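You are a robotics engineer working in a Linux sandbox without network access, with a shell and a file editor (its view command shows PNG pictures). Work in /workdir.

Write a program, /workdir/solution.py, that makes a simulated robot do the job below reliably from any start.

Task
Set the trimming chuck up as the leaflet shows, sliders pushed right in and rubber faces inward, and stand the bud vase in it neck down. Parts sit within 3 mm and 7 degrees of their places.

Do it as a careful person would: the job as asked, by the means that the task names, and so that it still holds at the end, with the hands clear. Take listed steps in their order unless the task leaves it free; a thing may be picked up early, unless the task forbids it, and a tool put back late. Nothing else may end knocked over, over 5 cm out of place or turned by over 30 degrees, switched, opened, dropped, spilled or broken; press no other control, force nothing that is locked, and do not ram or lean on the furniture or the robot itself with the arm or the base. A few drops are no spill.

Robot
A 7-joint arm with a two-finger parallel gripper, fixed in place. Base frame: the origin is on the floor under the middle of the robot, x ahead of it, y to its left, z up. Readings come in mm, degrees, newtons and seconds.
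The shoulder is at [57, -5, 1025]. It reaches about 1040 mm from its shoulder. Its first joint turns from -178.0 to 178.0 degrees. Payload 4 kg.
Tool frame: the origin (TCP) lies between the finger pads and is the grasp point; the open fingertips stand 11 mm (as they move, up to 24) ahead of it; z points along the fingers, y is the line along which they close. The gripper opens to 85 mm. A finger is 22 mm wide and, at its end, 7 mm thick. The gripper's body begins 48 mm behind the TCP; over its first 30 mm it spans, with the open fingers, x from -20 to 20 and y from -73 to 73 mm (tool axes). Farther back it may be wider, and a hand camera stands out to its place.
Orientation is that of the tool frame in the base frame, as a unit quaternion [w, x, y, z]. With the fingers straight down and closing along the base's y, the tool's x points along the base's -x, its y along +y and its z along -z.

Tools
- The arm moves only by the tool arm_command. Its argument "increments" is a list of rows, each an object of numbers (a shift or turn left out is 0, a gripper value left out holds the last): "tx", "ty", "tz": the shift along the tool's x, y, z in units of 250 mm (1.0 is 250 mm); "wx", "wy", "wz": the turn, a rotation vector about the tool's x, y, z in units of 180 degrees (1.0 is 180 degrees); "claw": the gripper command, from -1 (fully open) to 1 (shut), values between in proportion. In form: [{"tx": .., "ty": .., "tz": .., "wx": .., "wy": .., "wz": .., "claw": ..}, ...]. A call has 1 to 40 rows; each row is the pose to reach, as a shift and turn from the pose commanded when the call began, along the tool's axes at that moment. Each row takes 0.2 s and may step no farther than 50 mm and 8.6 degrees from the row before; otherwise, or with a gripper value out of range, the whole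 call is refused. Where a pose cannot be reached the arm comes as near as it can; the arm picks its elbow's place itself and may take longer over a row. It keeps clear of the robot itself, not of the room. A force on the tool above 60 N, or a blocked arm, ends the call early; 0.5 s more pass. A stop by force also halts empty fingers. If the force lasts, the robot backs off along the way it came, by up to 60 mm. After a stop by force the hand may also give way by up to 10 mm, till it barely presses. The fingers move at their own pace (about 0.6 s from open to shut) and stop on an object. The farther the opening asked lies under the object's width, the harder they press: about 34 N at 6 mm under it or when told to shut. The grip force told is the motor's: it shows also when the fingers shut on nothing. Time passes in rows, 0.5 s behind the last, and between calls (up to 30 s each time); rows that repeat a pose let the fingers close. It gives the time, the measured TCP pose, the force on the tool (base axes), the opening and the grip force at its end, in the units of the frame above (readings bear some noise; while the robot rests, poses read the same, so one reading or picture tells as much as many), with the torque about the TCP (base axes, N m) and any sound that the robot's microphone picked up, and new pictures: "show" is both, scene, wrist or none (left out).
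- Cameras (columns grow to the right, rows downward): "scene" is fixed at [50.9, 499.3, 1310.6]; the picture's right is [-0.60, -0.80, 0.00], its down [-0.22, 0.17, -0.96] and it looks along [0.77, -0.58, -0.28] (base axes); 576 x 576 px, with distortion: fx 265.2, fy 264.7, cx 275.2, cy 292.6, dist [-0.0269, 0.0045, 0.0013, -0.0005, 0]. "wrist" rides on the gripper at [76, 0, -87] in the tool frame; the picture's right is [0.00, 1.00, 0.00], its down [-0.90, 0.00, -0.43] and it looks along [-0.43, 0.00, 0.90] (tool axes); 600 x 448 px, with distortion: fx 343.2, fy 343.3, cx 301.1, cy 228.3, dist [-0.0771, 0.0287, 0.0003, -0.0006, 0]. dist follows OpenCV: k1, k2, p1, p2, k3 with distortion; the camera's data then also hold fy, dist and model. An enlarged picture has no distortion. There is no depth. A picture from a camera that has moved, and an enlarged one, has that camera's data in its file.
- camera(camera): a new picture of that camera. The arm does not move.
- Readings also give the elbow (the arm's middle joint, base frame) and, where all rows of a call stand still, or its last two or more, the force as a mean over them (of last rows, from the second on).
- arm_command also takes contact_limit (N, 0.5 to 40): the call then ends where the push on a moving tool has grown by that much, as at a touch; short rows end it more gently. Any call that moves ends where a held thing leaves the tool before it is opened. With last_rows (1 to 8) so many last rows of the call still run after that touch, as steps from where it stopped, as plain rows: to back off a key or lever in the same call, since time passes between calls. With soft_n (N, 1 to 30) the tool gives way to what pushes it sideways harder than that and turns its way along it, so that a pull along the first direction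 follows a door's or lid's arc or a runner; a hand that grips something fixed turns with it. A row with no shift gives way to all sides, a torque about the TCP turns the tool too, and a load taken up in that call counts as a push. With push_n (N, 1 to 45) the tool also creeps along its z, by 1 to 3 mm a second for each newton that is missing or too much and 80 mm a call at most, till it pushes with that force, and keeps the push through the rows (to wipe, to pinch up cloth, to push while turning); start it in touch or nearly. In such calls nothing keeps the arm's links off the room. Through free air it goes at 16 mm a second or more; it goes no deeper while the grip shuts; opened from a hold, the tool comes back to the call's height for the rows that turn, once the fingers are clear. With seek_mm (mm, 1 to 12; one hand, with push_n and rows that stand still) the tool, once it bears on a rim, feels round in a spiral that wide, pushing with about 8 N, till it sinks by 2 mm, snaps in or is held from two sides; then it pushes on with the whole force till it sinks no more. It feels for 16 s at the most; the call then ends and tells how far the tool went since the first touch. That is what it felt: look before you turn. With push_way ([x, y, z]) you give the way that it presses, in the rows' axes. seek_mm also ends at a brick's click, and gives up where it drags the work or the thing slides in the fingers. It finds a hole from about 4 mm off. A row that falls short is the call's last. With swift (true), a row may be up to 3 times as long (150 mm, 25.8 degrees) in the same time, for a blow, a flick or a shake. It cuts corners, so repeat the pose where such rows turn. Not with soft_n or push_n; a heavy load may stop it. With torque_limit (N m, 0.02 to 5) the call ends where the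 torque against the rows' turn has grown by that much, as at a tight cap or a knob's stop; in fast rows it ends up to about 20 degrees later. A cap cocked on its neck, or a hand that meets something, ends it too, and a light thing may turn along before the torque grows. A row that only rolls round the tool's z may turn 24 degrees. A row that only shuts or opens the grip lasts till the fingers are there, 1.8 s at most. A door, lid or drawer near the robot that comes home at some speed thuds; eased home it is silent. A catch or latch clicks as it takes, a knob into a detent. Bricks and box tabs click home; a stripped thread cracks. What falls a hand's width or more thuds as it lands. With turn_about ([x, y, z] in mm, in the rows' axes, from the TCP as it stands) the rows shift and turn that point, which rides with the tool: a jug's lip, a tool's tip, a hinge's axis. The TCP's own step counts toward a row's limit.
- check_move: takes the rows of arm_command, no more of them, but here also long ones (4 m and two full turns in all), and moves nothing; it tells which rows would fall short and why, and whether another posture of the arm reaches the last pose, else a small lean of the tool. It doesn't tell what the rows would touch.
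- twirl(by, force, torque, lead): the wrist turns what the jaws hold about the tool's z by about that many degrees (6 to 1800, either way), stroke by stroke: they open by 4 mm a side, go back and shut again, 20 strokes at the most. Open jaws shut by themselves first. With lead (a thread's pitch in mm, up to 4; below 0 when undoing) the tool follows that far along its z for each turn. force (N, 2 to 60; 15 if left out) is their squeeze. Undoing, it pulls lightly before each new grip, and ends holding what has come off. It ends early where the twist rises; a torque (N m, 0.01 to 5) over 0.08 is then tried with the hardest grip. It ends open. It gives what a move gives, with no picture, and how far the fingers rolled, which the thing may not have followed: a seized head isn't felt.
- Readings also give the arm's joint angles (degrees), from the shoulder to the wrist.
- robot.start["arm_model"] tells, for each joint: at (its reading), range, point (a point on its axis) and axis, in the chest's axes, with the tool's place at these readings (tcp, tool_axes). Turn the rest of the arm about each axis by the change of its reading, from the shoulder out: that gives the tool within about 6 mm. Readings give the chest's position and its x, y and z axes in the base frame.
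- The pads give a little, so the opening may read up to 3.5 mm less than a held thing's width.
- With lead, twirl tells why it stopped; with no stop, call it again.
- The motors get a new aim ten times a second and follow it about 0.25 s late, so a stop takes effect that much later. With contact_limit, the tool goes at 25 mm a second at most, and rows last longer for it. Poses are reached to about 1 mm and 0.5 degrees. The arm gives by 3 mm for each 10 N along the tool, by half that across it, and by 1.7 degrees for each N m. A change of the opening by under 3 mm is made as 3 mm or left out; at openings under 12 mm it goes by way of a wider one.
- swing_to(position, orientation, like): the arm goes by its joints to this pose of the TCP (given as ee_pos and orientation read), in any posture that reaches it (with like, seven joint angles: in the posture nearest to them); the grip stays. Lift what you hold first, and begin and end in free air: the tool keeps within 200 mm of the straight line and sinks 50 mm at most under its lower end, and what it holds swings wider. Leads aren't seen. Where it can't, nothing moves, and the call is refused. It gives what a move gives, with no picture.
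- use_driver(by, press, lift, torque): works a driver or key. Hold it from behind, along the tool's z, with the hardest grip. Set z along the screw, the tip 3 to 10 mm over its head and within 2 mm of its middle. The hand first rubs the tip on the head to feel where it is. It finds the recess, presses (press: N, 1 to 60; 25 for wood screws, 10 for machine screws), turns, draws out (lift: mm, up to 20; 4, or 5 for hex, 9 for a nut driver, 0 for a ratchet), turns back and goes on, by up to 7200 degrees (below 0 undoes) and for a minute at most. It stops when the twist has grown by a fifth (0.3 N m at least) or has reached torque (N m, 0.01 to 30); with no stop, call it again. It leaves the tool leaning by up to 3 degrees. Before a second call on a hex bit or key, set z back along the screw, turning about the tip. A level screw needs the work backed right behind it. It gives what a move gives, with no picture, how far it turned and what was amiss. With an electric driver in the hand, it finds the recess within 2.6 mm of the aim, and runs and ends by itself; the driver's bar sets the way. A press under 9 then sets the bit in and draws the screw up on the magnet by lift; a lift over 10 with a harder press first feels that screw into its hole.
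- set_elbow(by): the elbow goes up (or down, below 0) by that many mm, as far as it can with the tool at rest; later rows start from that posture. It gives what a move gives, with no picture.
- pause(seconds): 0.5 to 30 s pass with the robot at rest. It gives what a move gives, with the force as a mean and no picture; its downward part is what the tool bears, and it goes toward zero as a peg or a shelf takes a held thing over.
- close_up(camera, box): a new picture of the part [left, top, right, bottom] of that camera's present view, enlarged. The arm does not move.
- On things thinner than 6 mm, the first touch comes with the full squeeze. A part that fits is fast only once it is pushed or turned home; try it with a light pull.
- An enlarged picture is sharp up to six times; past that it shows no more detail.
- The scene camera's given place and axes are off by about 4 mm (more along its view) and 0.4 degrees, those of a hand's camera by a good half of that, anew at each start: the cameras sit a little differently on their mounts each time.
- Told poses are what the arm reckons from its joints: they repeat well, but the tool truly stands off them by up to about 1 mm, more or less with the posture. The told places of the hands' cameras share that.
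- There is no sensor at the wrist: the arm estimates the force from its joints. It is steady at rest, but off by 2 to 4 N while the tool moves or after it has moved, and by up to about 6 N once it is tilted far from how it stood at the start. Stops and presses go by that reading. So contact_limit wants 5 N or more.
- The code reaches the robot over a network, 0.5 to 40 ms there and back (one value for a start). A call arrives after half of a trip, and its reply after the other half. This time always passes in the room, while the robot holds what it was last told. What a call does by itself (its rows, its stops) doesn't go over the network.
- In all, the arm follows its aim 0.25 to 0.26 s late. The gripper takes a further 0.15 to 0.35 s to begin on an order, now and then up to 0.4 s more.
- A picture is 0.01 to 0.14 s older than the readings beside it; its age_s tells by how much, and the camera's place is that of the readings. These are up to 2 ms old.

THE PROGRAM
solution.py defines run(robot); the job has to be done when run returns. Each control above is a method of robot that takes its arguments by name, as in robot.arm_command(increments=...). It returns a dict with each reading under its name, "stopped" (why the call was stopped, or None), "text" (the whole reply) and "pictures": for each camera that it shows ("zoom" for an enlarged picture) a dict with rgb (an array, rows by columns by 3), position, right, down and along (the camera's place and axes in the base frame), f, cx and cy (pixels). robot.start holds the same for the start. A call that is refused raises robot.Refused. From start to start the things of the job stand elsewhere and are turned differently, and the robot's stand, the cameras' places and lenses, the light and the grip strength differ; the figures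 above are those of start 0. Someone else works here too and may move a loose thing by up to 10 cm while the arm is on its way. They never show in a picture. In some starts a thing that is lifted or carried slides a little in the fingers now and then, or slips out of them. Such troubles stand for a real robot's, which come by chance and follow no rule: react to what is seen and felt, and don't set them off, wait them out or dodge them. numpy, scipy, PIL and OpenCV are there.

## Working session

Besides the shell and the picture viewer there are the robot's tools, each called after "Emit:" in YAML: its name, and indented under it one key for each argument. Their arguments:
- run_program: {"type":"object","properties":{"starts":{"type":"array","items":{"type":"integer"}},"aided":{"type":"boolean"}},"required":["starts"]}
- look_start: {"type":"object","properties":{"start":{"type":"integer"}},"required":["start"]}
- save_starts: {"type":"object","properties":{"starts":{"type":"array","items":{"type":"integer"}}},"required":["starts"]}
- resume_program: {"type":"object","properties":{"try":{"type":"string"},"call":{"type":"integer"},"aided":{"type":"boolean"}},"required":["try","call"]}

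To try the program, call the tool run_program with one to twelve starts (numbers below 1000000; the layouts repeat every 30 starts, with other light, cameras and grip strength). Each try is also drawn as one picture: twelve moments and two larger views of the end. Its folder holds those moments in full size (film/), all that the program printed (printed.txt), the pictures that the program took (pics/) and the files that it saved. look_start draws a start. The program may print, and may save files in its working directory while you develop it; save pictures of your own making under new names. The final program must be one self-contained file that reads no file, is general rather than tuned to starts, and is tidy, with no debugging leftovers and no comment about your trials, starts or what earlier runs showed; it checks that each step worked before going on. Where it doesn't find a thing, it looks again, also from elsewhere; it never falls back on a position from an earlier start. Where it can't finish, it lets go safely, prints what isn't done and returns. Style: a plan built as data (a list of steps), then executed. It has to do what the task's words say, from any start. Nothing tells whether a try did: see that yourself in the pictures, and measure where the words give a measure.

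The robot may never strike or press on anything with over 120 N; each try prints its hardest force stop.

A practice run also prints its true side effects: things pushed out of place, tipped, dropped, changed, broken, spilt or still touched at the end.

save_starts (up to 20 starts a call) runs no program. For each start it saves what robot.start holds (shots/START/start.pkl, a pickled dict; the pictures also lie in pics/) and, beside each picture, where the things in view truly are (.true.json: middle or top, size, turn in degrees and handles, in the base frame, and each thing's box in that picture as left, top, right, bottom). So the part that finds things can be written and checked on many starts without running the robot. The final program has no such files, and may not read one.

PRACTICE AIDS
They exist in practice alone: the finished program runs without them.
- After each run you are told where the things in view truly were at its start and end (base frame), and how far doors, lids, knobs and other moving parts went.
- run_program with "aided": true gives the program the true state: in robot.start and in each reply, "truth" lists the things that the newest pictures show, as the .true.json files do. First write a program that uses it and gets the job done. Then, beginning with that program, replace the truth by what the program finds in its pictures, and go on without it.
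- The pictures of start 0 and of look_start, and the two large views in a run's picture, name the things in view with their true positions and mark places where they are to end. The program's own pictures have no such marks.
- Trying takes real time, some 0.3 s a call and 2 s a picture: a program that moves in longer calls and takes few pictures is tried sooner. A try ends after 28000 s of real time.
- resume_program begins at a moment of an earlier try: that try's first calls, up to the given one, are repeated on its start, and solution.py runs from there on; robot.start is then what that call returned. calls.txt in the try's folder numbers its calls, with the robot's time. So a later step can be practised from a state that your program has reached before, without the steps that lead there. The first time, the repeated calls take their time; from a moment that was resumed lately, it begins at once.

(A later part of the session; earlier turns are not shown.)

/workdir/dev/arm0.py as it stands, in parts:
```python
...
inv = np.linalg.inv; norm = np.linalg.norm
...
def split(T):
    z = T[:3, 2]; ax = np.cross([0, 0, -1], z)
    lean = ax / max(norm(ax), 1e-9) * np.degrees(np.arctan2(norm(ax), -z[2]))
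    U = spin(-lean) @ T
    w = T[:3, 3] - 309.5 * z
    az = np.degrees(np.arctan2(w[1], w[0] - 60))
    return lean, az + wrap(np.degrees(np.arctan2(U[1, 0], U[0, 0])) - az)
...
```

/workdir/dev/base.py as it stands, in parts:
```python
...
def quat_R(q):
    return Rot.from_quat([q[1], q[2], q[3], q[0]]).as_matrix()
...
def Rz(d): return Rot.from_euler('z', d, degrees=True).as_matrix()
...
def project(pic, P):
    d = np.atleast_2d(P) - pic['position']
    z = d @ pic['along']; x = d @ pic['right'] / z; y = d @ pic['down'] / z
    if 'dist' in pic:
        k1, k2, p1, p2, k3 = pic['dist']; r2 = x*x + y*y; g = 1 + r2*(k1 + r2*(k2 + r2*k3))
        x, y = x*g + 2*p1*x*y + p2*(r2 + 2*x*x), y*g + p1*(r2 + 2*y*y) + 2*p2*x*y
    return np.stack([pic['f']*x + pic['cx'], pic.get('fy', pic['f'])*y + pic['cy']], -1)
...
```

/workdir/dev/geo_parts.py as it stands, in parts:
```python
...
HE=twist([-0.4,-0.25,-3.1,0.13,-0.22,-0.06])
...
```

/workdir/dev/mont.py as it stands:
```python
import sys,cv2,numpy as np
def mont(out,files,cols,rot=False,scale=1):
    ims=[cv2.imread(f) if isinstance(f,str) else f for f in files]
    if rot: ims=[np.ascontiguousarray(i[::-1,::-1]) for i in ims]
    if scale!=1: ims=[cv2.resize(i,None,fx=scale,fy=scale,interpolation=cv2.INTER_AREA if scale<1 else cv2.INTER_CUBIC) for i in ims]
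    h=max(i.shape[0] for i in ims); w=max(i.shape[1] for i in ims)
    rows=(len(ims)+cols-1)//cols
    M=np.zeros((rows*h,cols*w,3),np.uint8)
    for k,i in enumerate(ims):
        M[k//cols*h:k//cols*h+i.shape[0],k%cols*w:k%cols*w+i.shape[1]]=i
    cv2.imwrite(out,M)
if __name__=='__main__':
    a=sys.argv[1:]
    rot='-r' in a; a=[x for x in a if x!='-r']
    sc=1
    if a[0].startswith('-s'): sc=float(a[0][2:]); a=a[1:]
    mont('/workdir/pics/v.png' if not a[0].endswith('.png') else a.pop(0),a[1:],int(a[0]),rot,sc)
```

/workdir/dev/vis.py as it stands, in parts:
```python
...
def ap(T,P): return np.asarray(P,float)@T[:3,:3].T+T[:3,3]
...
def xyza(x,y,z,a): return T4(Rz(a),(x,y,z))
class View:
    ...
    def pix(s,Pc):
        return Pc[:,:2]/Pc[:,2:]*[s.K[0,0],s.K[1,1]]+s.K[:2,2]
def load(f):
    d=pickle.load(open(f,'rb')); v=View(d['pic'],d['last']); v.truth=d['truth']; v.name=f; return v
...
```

View /workdir/pics/a.png

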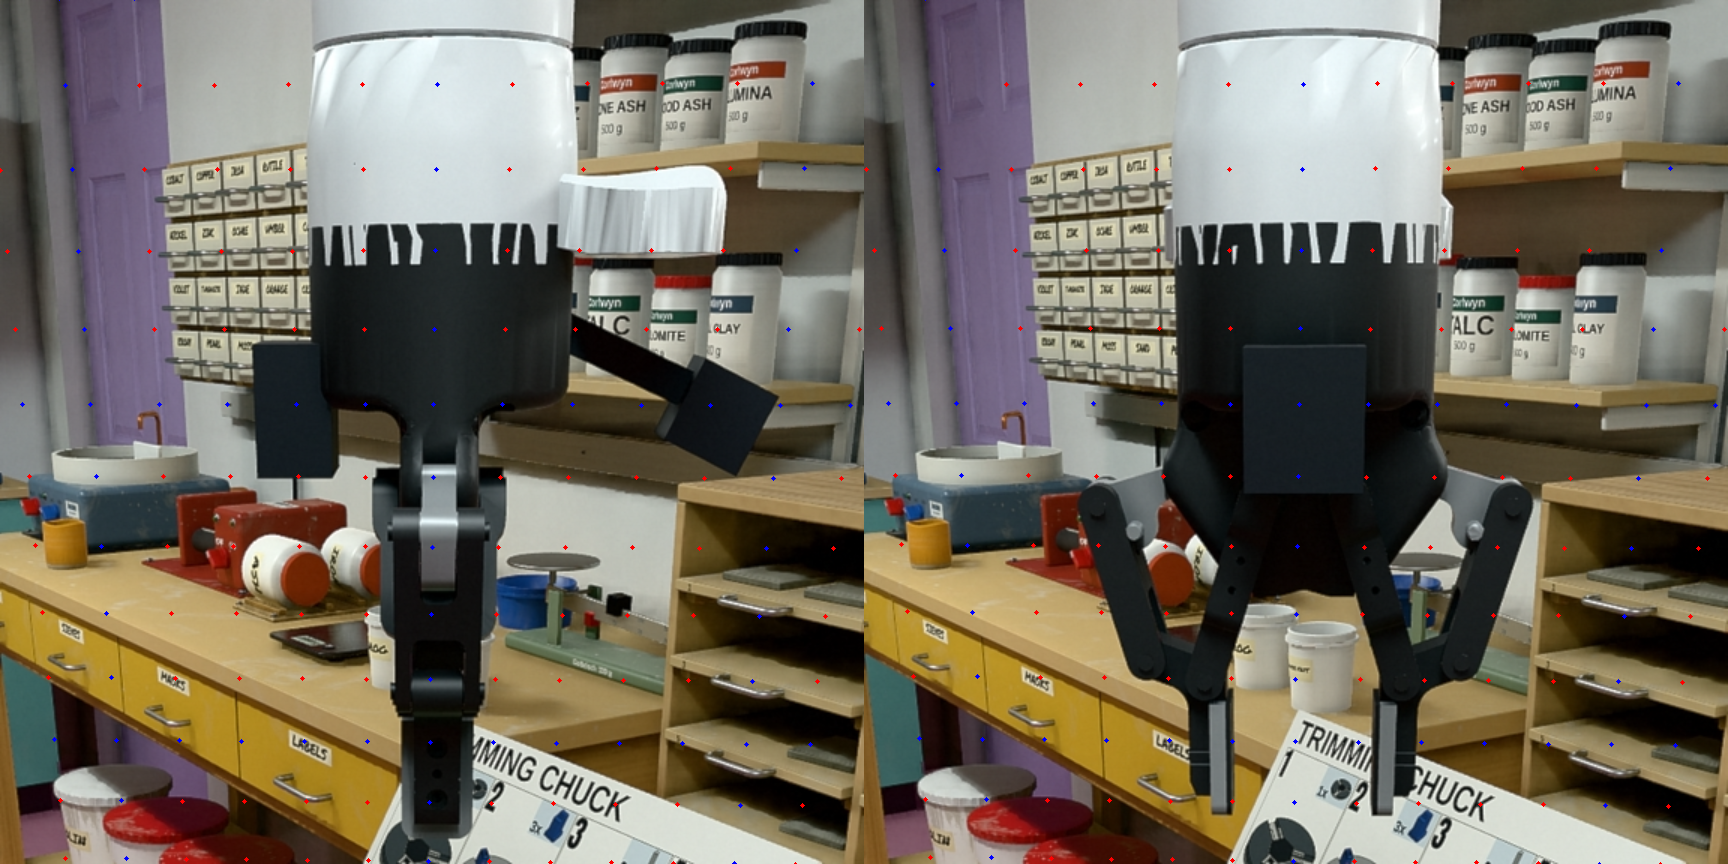

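View /workdir/pics/b.png

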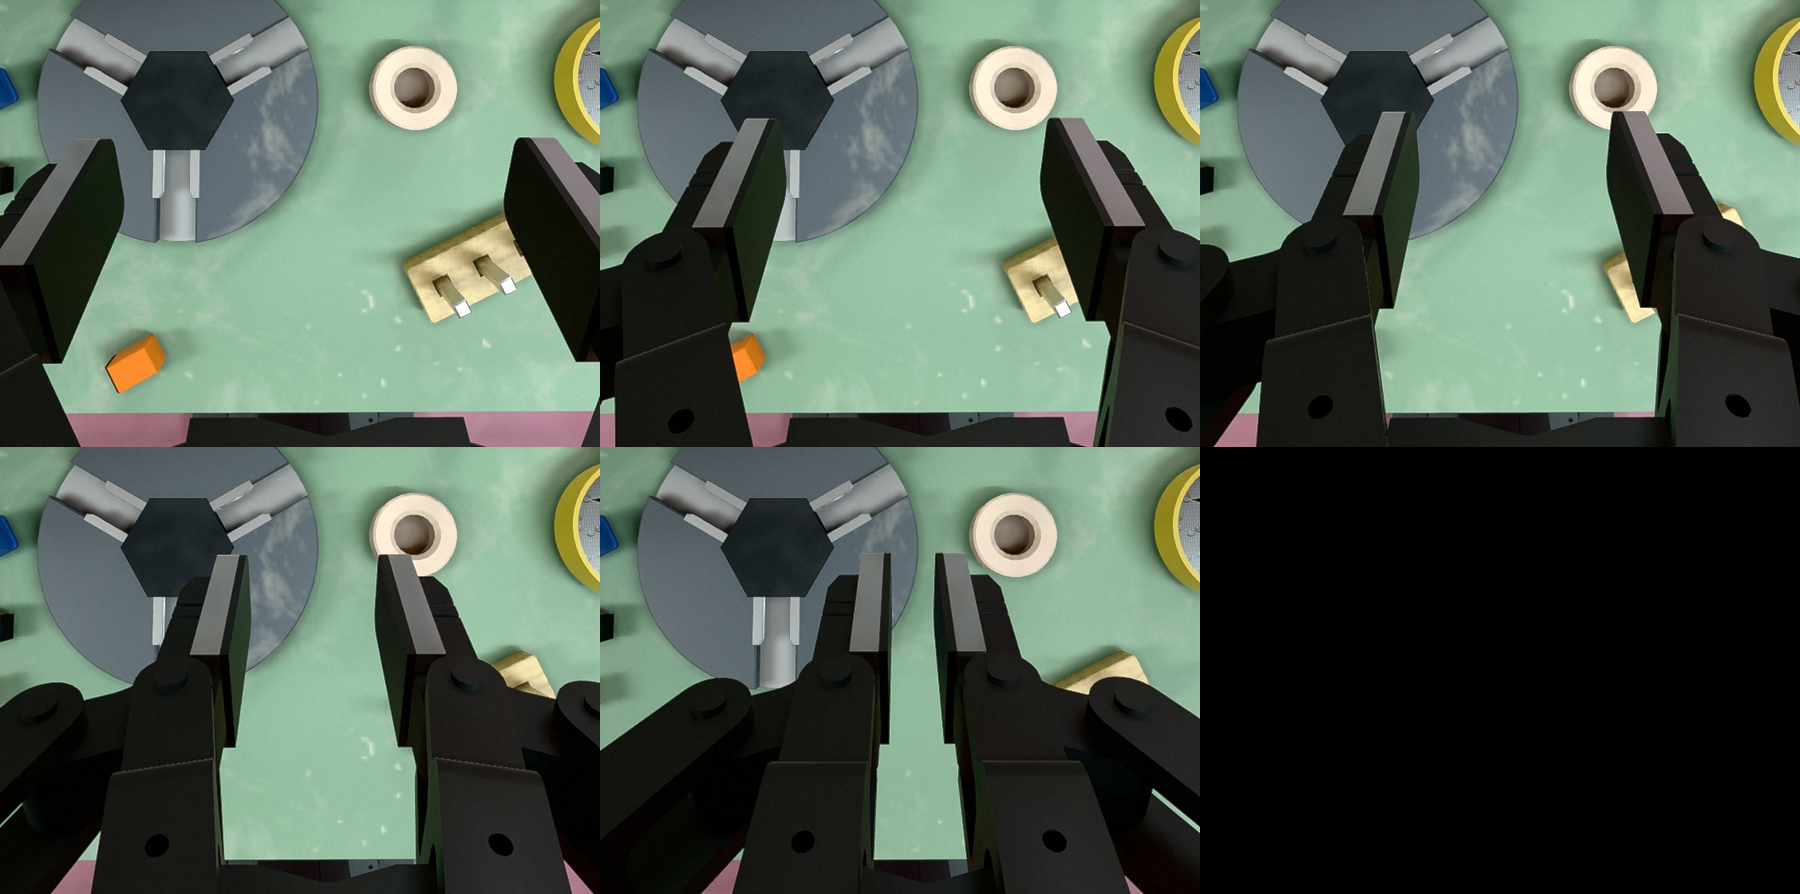

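Emit:
save_starts:
  starts: [30,31,32,33,34,35,36,37,38,39,40,41,42,43,44,45,46,47,48,49]

```text
shots/30: start.pkl, pics/000_scene.true.json, pics/000_wrist.true.json
shots/31: start.pkl, pics/000_scene.true.json, pics/000_wrist.true.json
shots/32: start.pkl, pics/000_scene.true.json, pics/000_wrist.true.json
shots/33: start.pkl, pics/000_scene.true.json, pics/000_wrist.true.json
shots/34: start.pkl, pics/000_scene.true.json, pics/000_wrist.true.json
shots/35: start.pkl, pics/000_scene.true.json, pics/000_wrist.true.json
shots/36: start.pkl, pics/000_scene.true.json, pics/000_wrist.true.json
shots/37: start.pkl, pics/000_scene.true.json, pics/000_wrist.true.json
shots/38: start.pkl, pics/000_scene.true.json, pics/000_wrist.true.json
shots/39: start.pkl, pics/000_scene.true.json, pics/000_wrist.true.json
shots/40: start.pkl, pics/000_scene.true.json, pics/000_wrist.true.json
shots/41: start.pkl, pics/000_scene.true.json, pics/000_wrist.true.json
shots/42: start.pkl, pics/000_scene.true.json, pics/000_wrist.true.json
shots/43: start.pkl, pics/000_scene.true.json, pics/000_wrist.true.json
shots/44: start.pkl, pics/000_scene.true.json, pics/000_wrist.true.json
shots/45: start.pkl, pics/000_scene.true.json, pics/000_wrist.true.json
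shots/46: start.pkl, pics/000_scene.true.json, pics/000_wrist.true.json
shots/47: start.pkl, pics/000_scene.true.json, pics/000_wrist.true.json
shots/48: start.pkl, pics/000_scene.true.json, pics/000_wrist.true.json
shots/49: start.pkl, pics/000_scene.true.json, pics/000_wrist.true.json
```

Emit:
save_starts:
  starts: [50,51,52,53,54,55,56,57,58,59,61,62,64,70,73,74,76,77,80,85]

```text
shots/50: start.pkl, pics/000_scene.true.json, pics/000_wrist.true.json
shots/51: start.pkl, pics/000_scene.true.json, pics/000_wrist.true.json
shots/52: start.pkl, pics/000_scene.true.json, pics/000_wrist.true.json
shots/53: start.pkl, pics/000_scene.true.json, pics/000_wrist.true.json
shots/54: start.pkl, pics/000_scene.true.json, pics/000_wrist.true.json
shots/55: start.pkl, pics/000_scene.true.json, pics/000_wrist.true.json
shots/56: start.pkl, pics/000_scene.true.json, pics/000_wrist.true.json
shots/57: start.pkl, pics/000_scene.true.json, pics/000_wrist.true.json
shots/58: start.pkl, pics/000_scene.true.json, pics/000_wrist.true.json
shots/59: start.pkl, pics/000_scene.true.json, pics/000_wrist.true.json
shots/61: start.pkl, pics/000_scene.true.json, pics/000_wrist.true.json
shots/62: start.pkl, pics/000_scene.true.json, pics/000_wrist.true.json
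shots/64: start.pkl, pics/000_scene.true.json, pics/000_wrist.true.json
shots/70: start.pkl, pics/000_scene.true.json, pics/000_wrist.true.json
shots/73: start.pkl, pics/000_scene.true.json, pics/000_wrist.true.json
shots/74: start.pkl, pics/000_scene.true.json, pics/000_wrist.true.json
shots/76: start.pkl, pics/000_scene.true.json, pics/000_wrist.true.json
shots/77: start.pkl, pics/000_scene.true.json, pics/000_wrist.true.json
shots/80: start.pkl, pics/000_scene.true.json, pics/000_wrist.true.json
shots/85: start.pkl, pics/000_scene.true.json, pics/000_wrist.true.json
```

```bash
cd /workdir/dev; cat > colours.py <<'EOF'
from vis import *
import json,glob,collections
from mont import mont
S=collections.defaultdict(list); ims=[]
for d in sorted(glob.glob('../shots/*'),key=lambda s:int(s.split('/')[-1])):
    s=pickle.load(open(d+'/start.pkl','rb')); pic=s['pictures']['wrist']
    T=json.load(open(d+'/pics/000_wrist.true.json'))['things']
    rgb=cv2.GaussianBlur(pic['rgb'],(0,0),1); hsv=cv2.cvtColor(rgb,cv2.COLOR_RGB2HSV_FULL).astype(float)*[360/256,1/255,1]
    m=(hsv[...,0]>70)&(hsv[...,0]<170)&(hsv[...,1]>.1)&(hsv[...,2]>60)
    if m.sum()<5000: continue
    tab=np.median(rgb[m],axis=0); S['table'].append([*np.median(hsv[m],axis=0),*(tab/tab.sum())])
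    nrm=rgb/tab*[135,175,135]
    h2=cv2.cvtColor(nrm.astype(np.float32),cv2.COLOR_RGB2HSV)
    ims.append(pic['rgb'][:,:,::-1])
    for o in T:
        if 'box' not in o: continue
        c=np.array(o['centre']); top=np.array([*c[:2],o['foot_top_z'][1]]); R=Rz(o['yaw'])
        pts={'chuck slider':[top+R@[11,0,0]],'chuck jaw':[top],'rod block':[top+R@[18,15,0]],'upturned bud vase':[top],'bisque collar':[top+R@[26,0,0]],'chuck plate':[top,top+R@[0,80,-2]@np.eye(3)],'torn screen':[top+[-56,0,-8]]}.get(o['name'],[])
        if o['name']=='upturned bud vase':
            dd=pic['position']-c; dd[2]=0; pts.append(c+dd/np.linalg.norm(dd)*28+[0,0,20])
        if o['name']=='chuck plate': pts[1]=top+Rz(o['yaw']+90)@[80,0,-2]
        for k,p in enumerate(pts):
            u,v=project(pic,p)[0].astype(int)
            if 0<=u<600 and 0<=v<430 and (v<275 or abs(u-301)<105): S[o['name']+str(k)].append([*hsv[v,u],*h2[v,u]])
for k,v in S.items():
    v=np.array(v); print(k,len(v)); 
    for q in (0,5,50,95,100): print('   ',np.percentile(v,q,axis=0).round(2))
mont('../pics/b.png',ims[:48],8,scale=.37)
EOF
python3 colours.py
```

```text
table 70
    [ 88.59   0.19 133.     0.28   0.38   0.29]
    [102.52   0.2  139.     0.28   0.38   0.29]
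    [128.67   0.23 161.5    0.3    0.39   0.31]
    [152.02   0.27 197.1    0.32   0.39   0.33]
    [154.69   0.3  205.     0.33   0.39   0.34]
upturned bud vase1 31
    [49.22  0.11 87.   64.36  0.2  89.58]
    [ 54.84   0.14  93.5   65.43   0.21 101.99]
    [ 68.91   0.18 118.    73.48   0.23 125.49]
    [104.06   0.28 149.5   79.8    0.27 138.19]
    [126.56   0.28 159.    80.36   0.3  145.28]
rod block0 44
    [ 40.78   0.07  90.    46.41   0.11 100.03]
    [ 42.19   0.13 108.35  46.93   0.15 116.22]
    [ 47.11   0.36 163.5   51.46   0.38 167.56]
    [ 78.33   0.52 213.    74.15   0.49 208.  ]
    [140.62   0.57 217.    83.2    0.57 238.38]
chuck plate0 39
    [37.97  0.06  8.   59.46  0.11  9.27]
    [68.06  0.09 13.9  84.4   0.13 13.83]
    [180.     0.23  27.   161.99   0.21  30.48]
    [201.52   0.42  45.3  186.96   0.35  40.81]
    [209.53   0.5   49.   201.03   0.44  47.92]
chuck plate1 35
    [ 42.19   0.05  57.   145.55   0.1   56.04]
    [112.78   0.07  68.8  150.11   0.1   79.6 ]
    [192.66   0.13  90.   165.34   0.13 100.  ]
    [204.33   0.21 121.3  177.76   0.15 110.03]
    [205.31   0.24 123.   180.11   0.15 126.21]
chuck slider0 109
    [140.62   0.25  51.   130.42   0.25  56.9 ]
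    [202.5    0.49 108.6  201.14   0.51 116.82]
    [213.75   0.81 154.   212.02   0.81 160.88]
    [216.56   0.88 191.2  213.99   0.88 178.84]
    [226.41   0.98 246.   226.19   0.98 218.49]
chuck jaw0 111
    [ 22.5    0.64 160.    25.52   0.61 175.19]
    [ 25.31   0.75 180.    27.31   0.76 193.87]
    [ 29.53   0.89 217.    29.89   0.9  234.86]
    [ 32.34   0.94 254.    31.68   0.94 255.19]
    [ 35.16   0.96 255.    33.49   0.96 261.99]
bisque collar0 20
    [ 30.94   0.07 145.    42.25   0.16 155.15]
    [ 32.27   0.1  153.55  42.42   0.17 175.29]
    [ 37.97   0.18 220.    46.81   0.2  232.68]
    [ 56.32   0.27 255.    60.3    0.23 249.46]
    [ 57.66   0.27 255.    65.77   0.25 250.57]
upturned bud vase0 23
    [ 53.44   0.08 155.    73.3    0.15 170.68]
    [ 56.39   0.09 158.3   73.53   0.15 172.52]
    [ 74.53   0.11 188.    78.17   0.16 195.83]
    [131.34   0.16 235.1   82.18   0.17 202.8 ]
    [156.09   0.18 245.    83.66   0.17 212.25]
torn screen0 13
    [ 52.03   0.66 123.    54.39   0.67 133.97]
    [ 52.03   0.69 123.6   54.7    0.7  136.54]
    [ 54.84   0.76 157.    56.27   0.77 146.64]
    [ 57.66   0.86 200.8   58.68   0.87 182.31]
    [ 57.66   0.91 223.    58.77   0.91 190.54]
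```

View /workdir/pics/b.png

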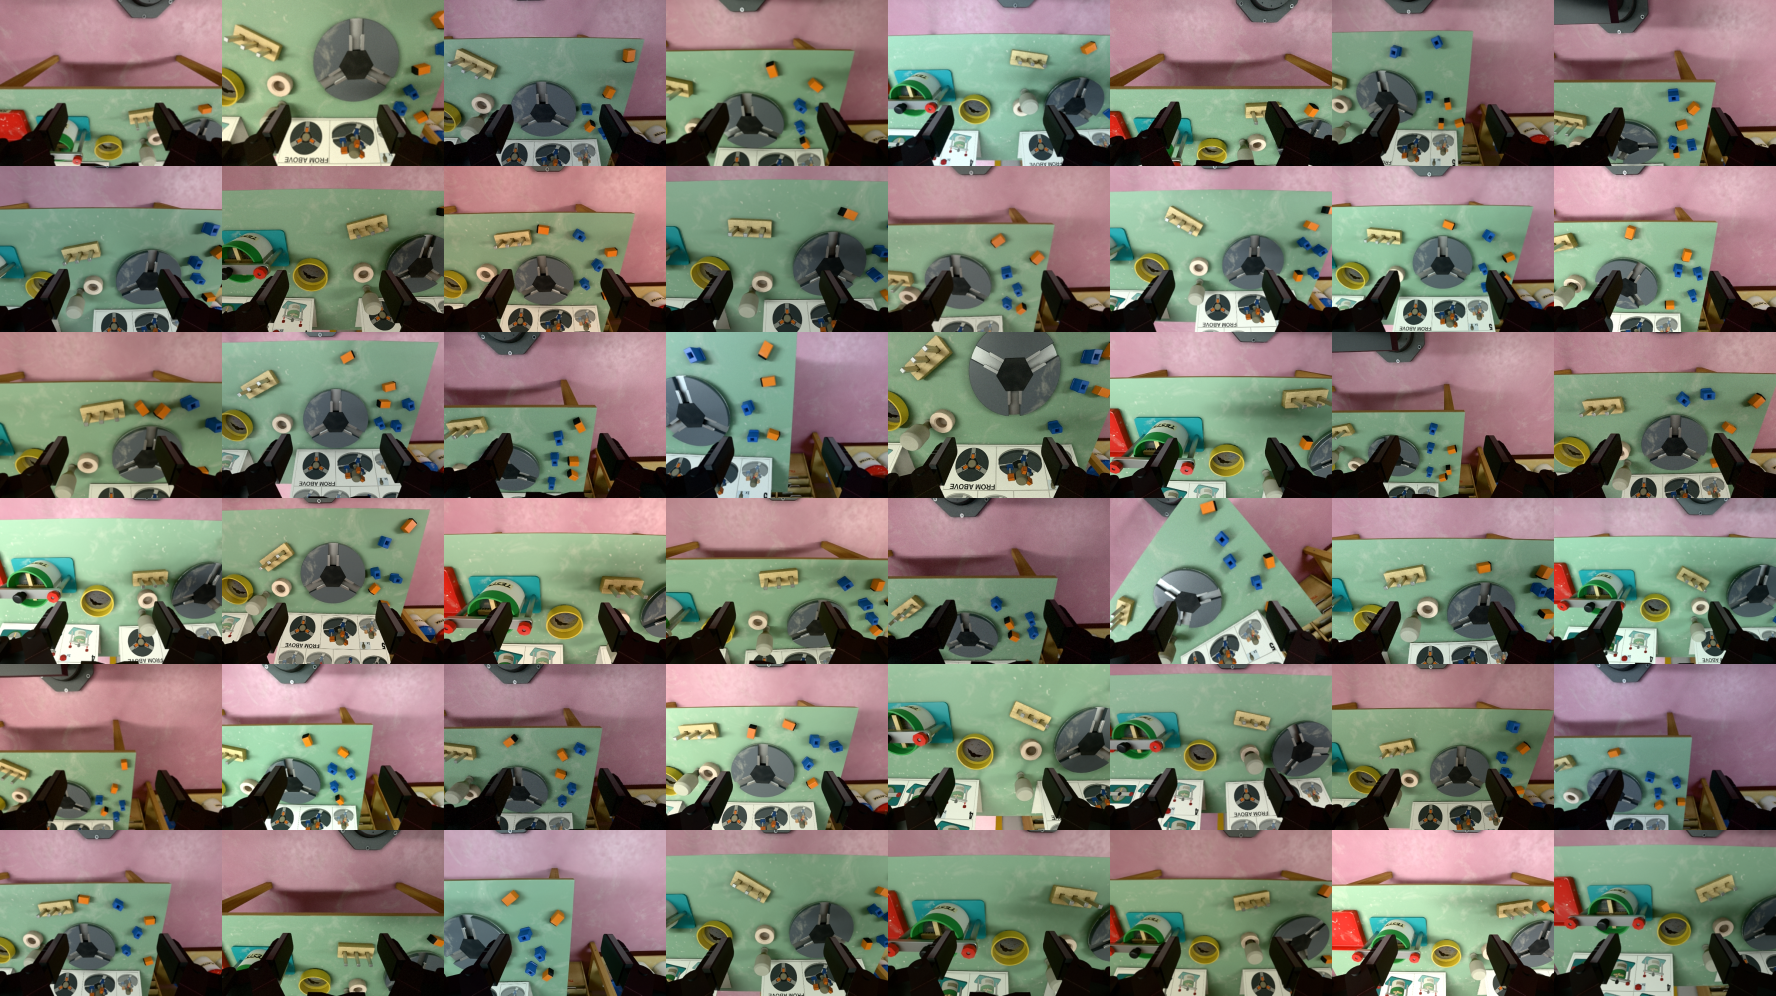

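```bash
cd /workdir/dev; cat > chk.py <<'EOF'
from vis import *
import glob
o=[]
for d in glob.glob('../shots/*'):
    s=pickle.load(open(d+'/start.pkl','rb')); p=s['pictures']['wrist']; R=quat_R(s['orientation'])
    o.append([*R.T@(p['position']-s['ee_pos']),*R.T@p['along'],p['f'],p['cx'],p['cy'],p['dist'][0],*p['rgb'].shape[:2],s['finger_gap'],s['ee_pos'][2]])
o=np.array(o);print(o.min(0).round(2));print(o.max(0).round(2))
from geo_parts import HE
from mont import mont
ims=[]
prof=np.array([(13,0),(14.5,1.5),(14.5,3),(12,8),(11.5,24),(14,30),(26,47),(28,54),(28,98),(26.5,103),(22.5,106)])
for f in ['005_start1/vasez','006_start1/ase1z','006_start1/ase0z']:
    v=load(f'../runs/{f}.pkl'); T=np.linalg.inv(v.told@HE)@xyza(675.3,-153,740,0)
    # side view resampled on the plane through the axis that faces the camera
    C=np.linalg.inv(T)[:3,3]; az=np.arctan2(C[1],C[0])
    im=cv2.resize(v.rgb[:,:,::-1],None,fx=2,fy=2,interpolation=cv2.INTER_CUBIC)
    for r,z in prof:
        t=np.linspace(0,2*np.pi,60)
        for u in v.pix(ap(T,np.c_[r*np.cos(t),r*np.sin(t),z+0*t])):
            cv2.circle(im,tuple(int(q) for q in (u+.5)*2),1,(0,0,255),-1)
    x0=int(v.pix(ap(T,[[0,0,60]]))[0,0]*2)
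    ims.append(im[:,max(0,x0-300):x0+300])
mont('../pics/a.png',ims,3)
EOF
python3 chk.py
```

```text
[ 74.83  -0.8  -87.3   -0.43  -0.     0.9  343.2  301.1  228.3   -0.08 448.   600.    85.   983.3 ]
[  76.5     0.95  -86.5    -0.43    0.      0.9   343.2   301.1   228.3    -0.08  448.    600.     85.3  1093.  ]
```

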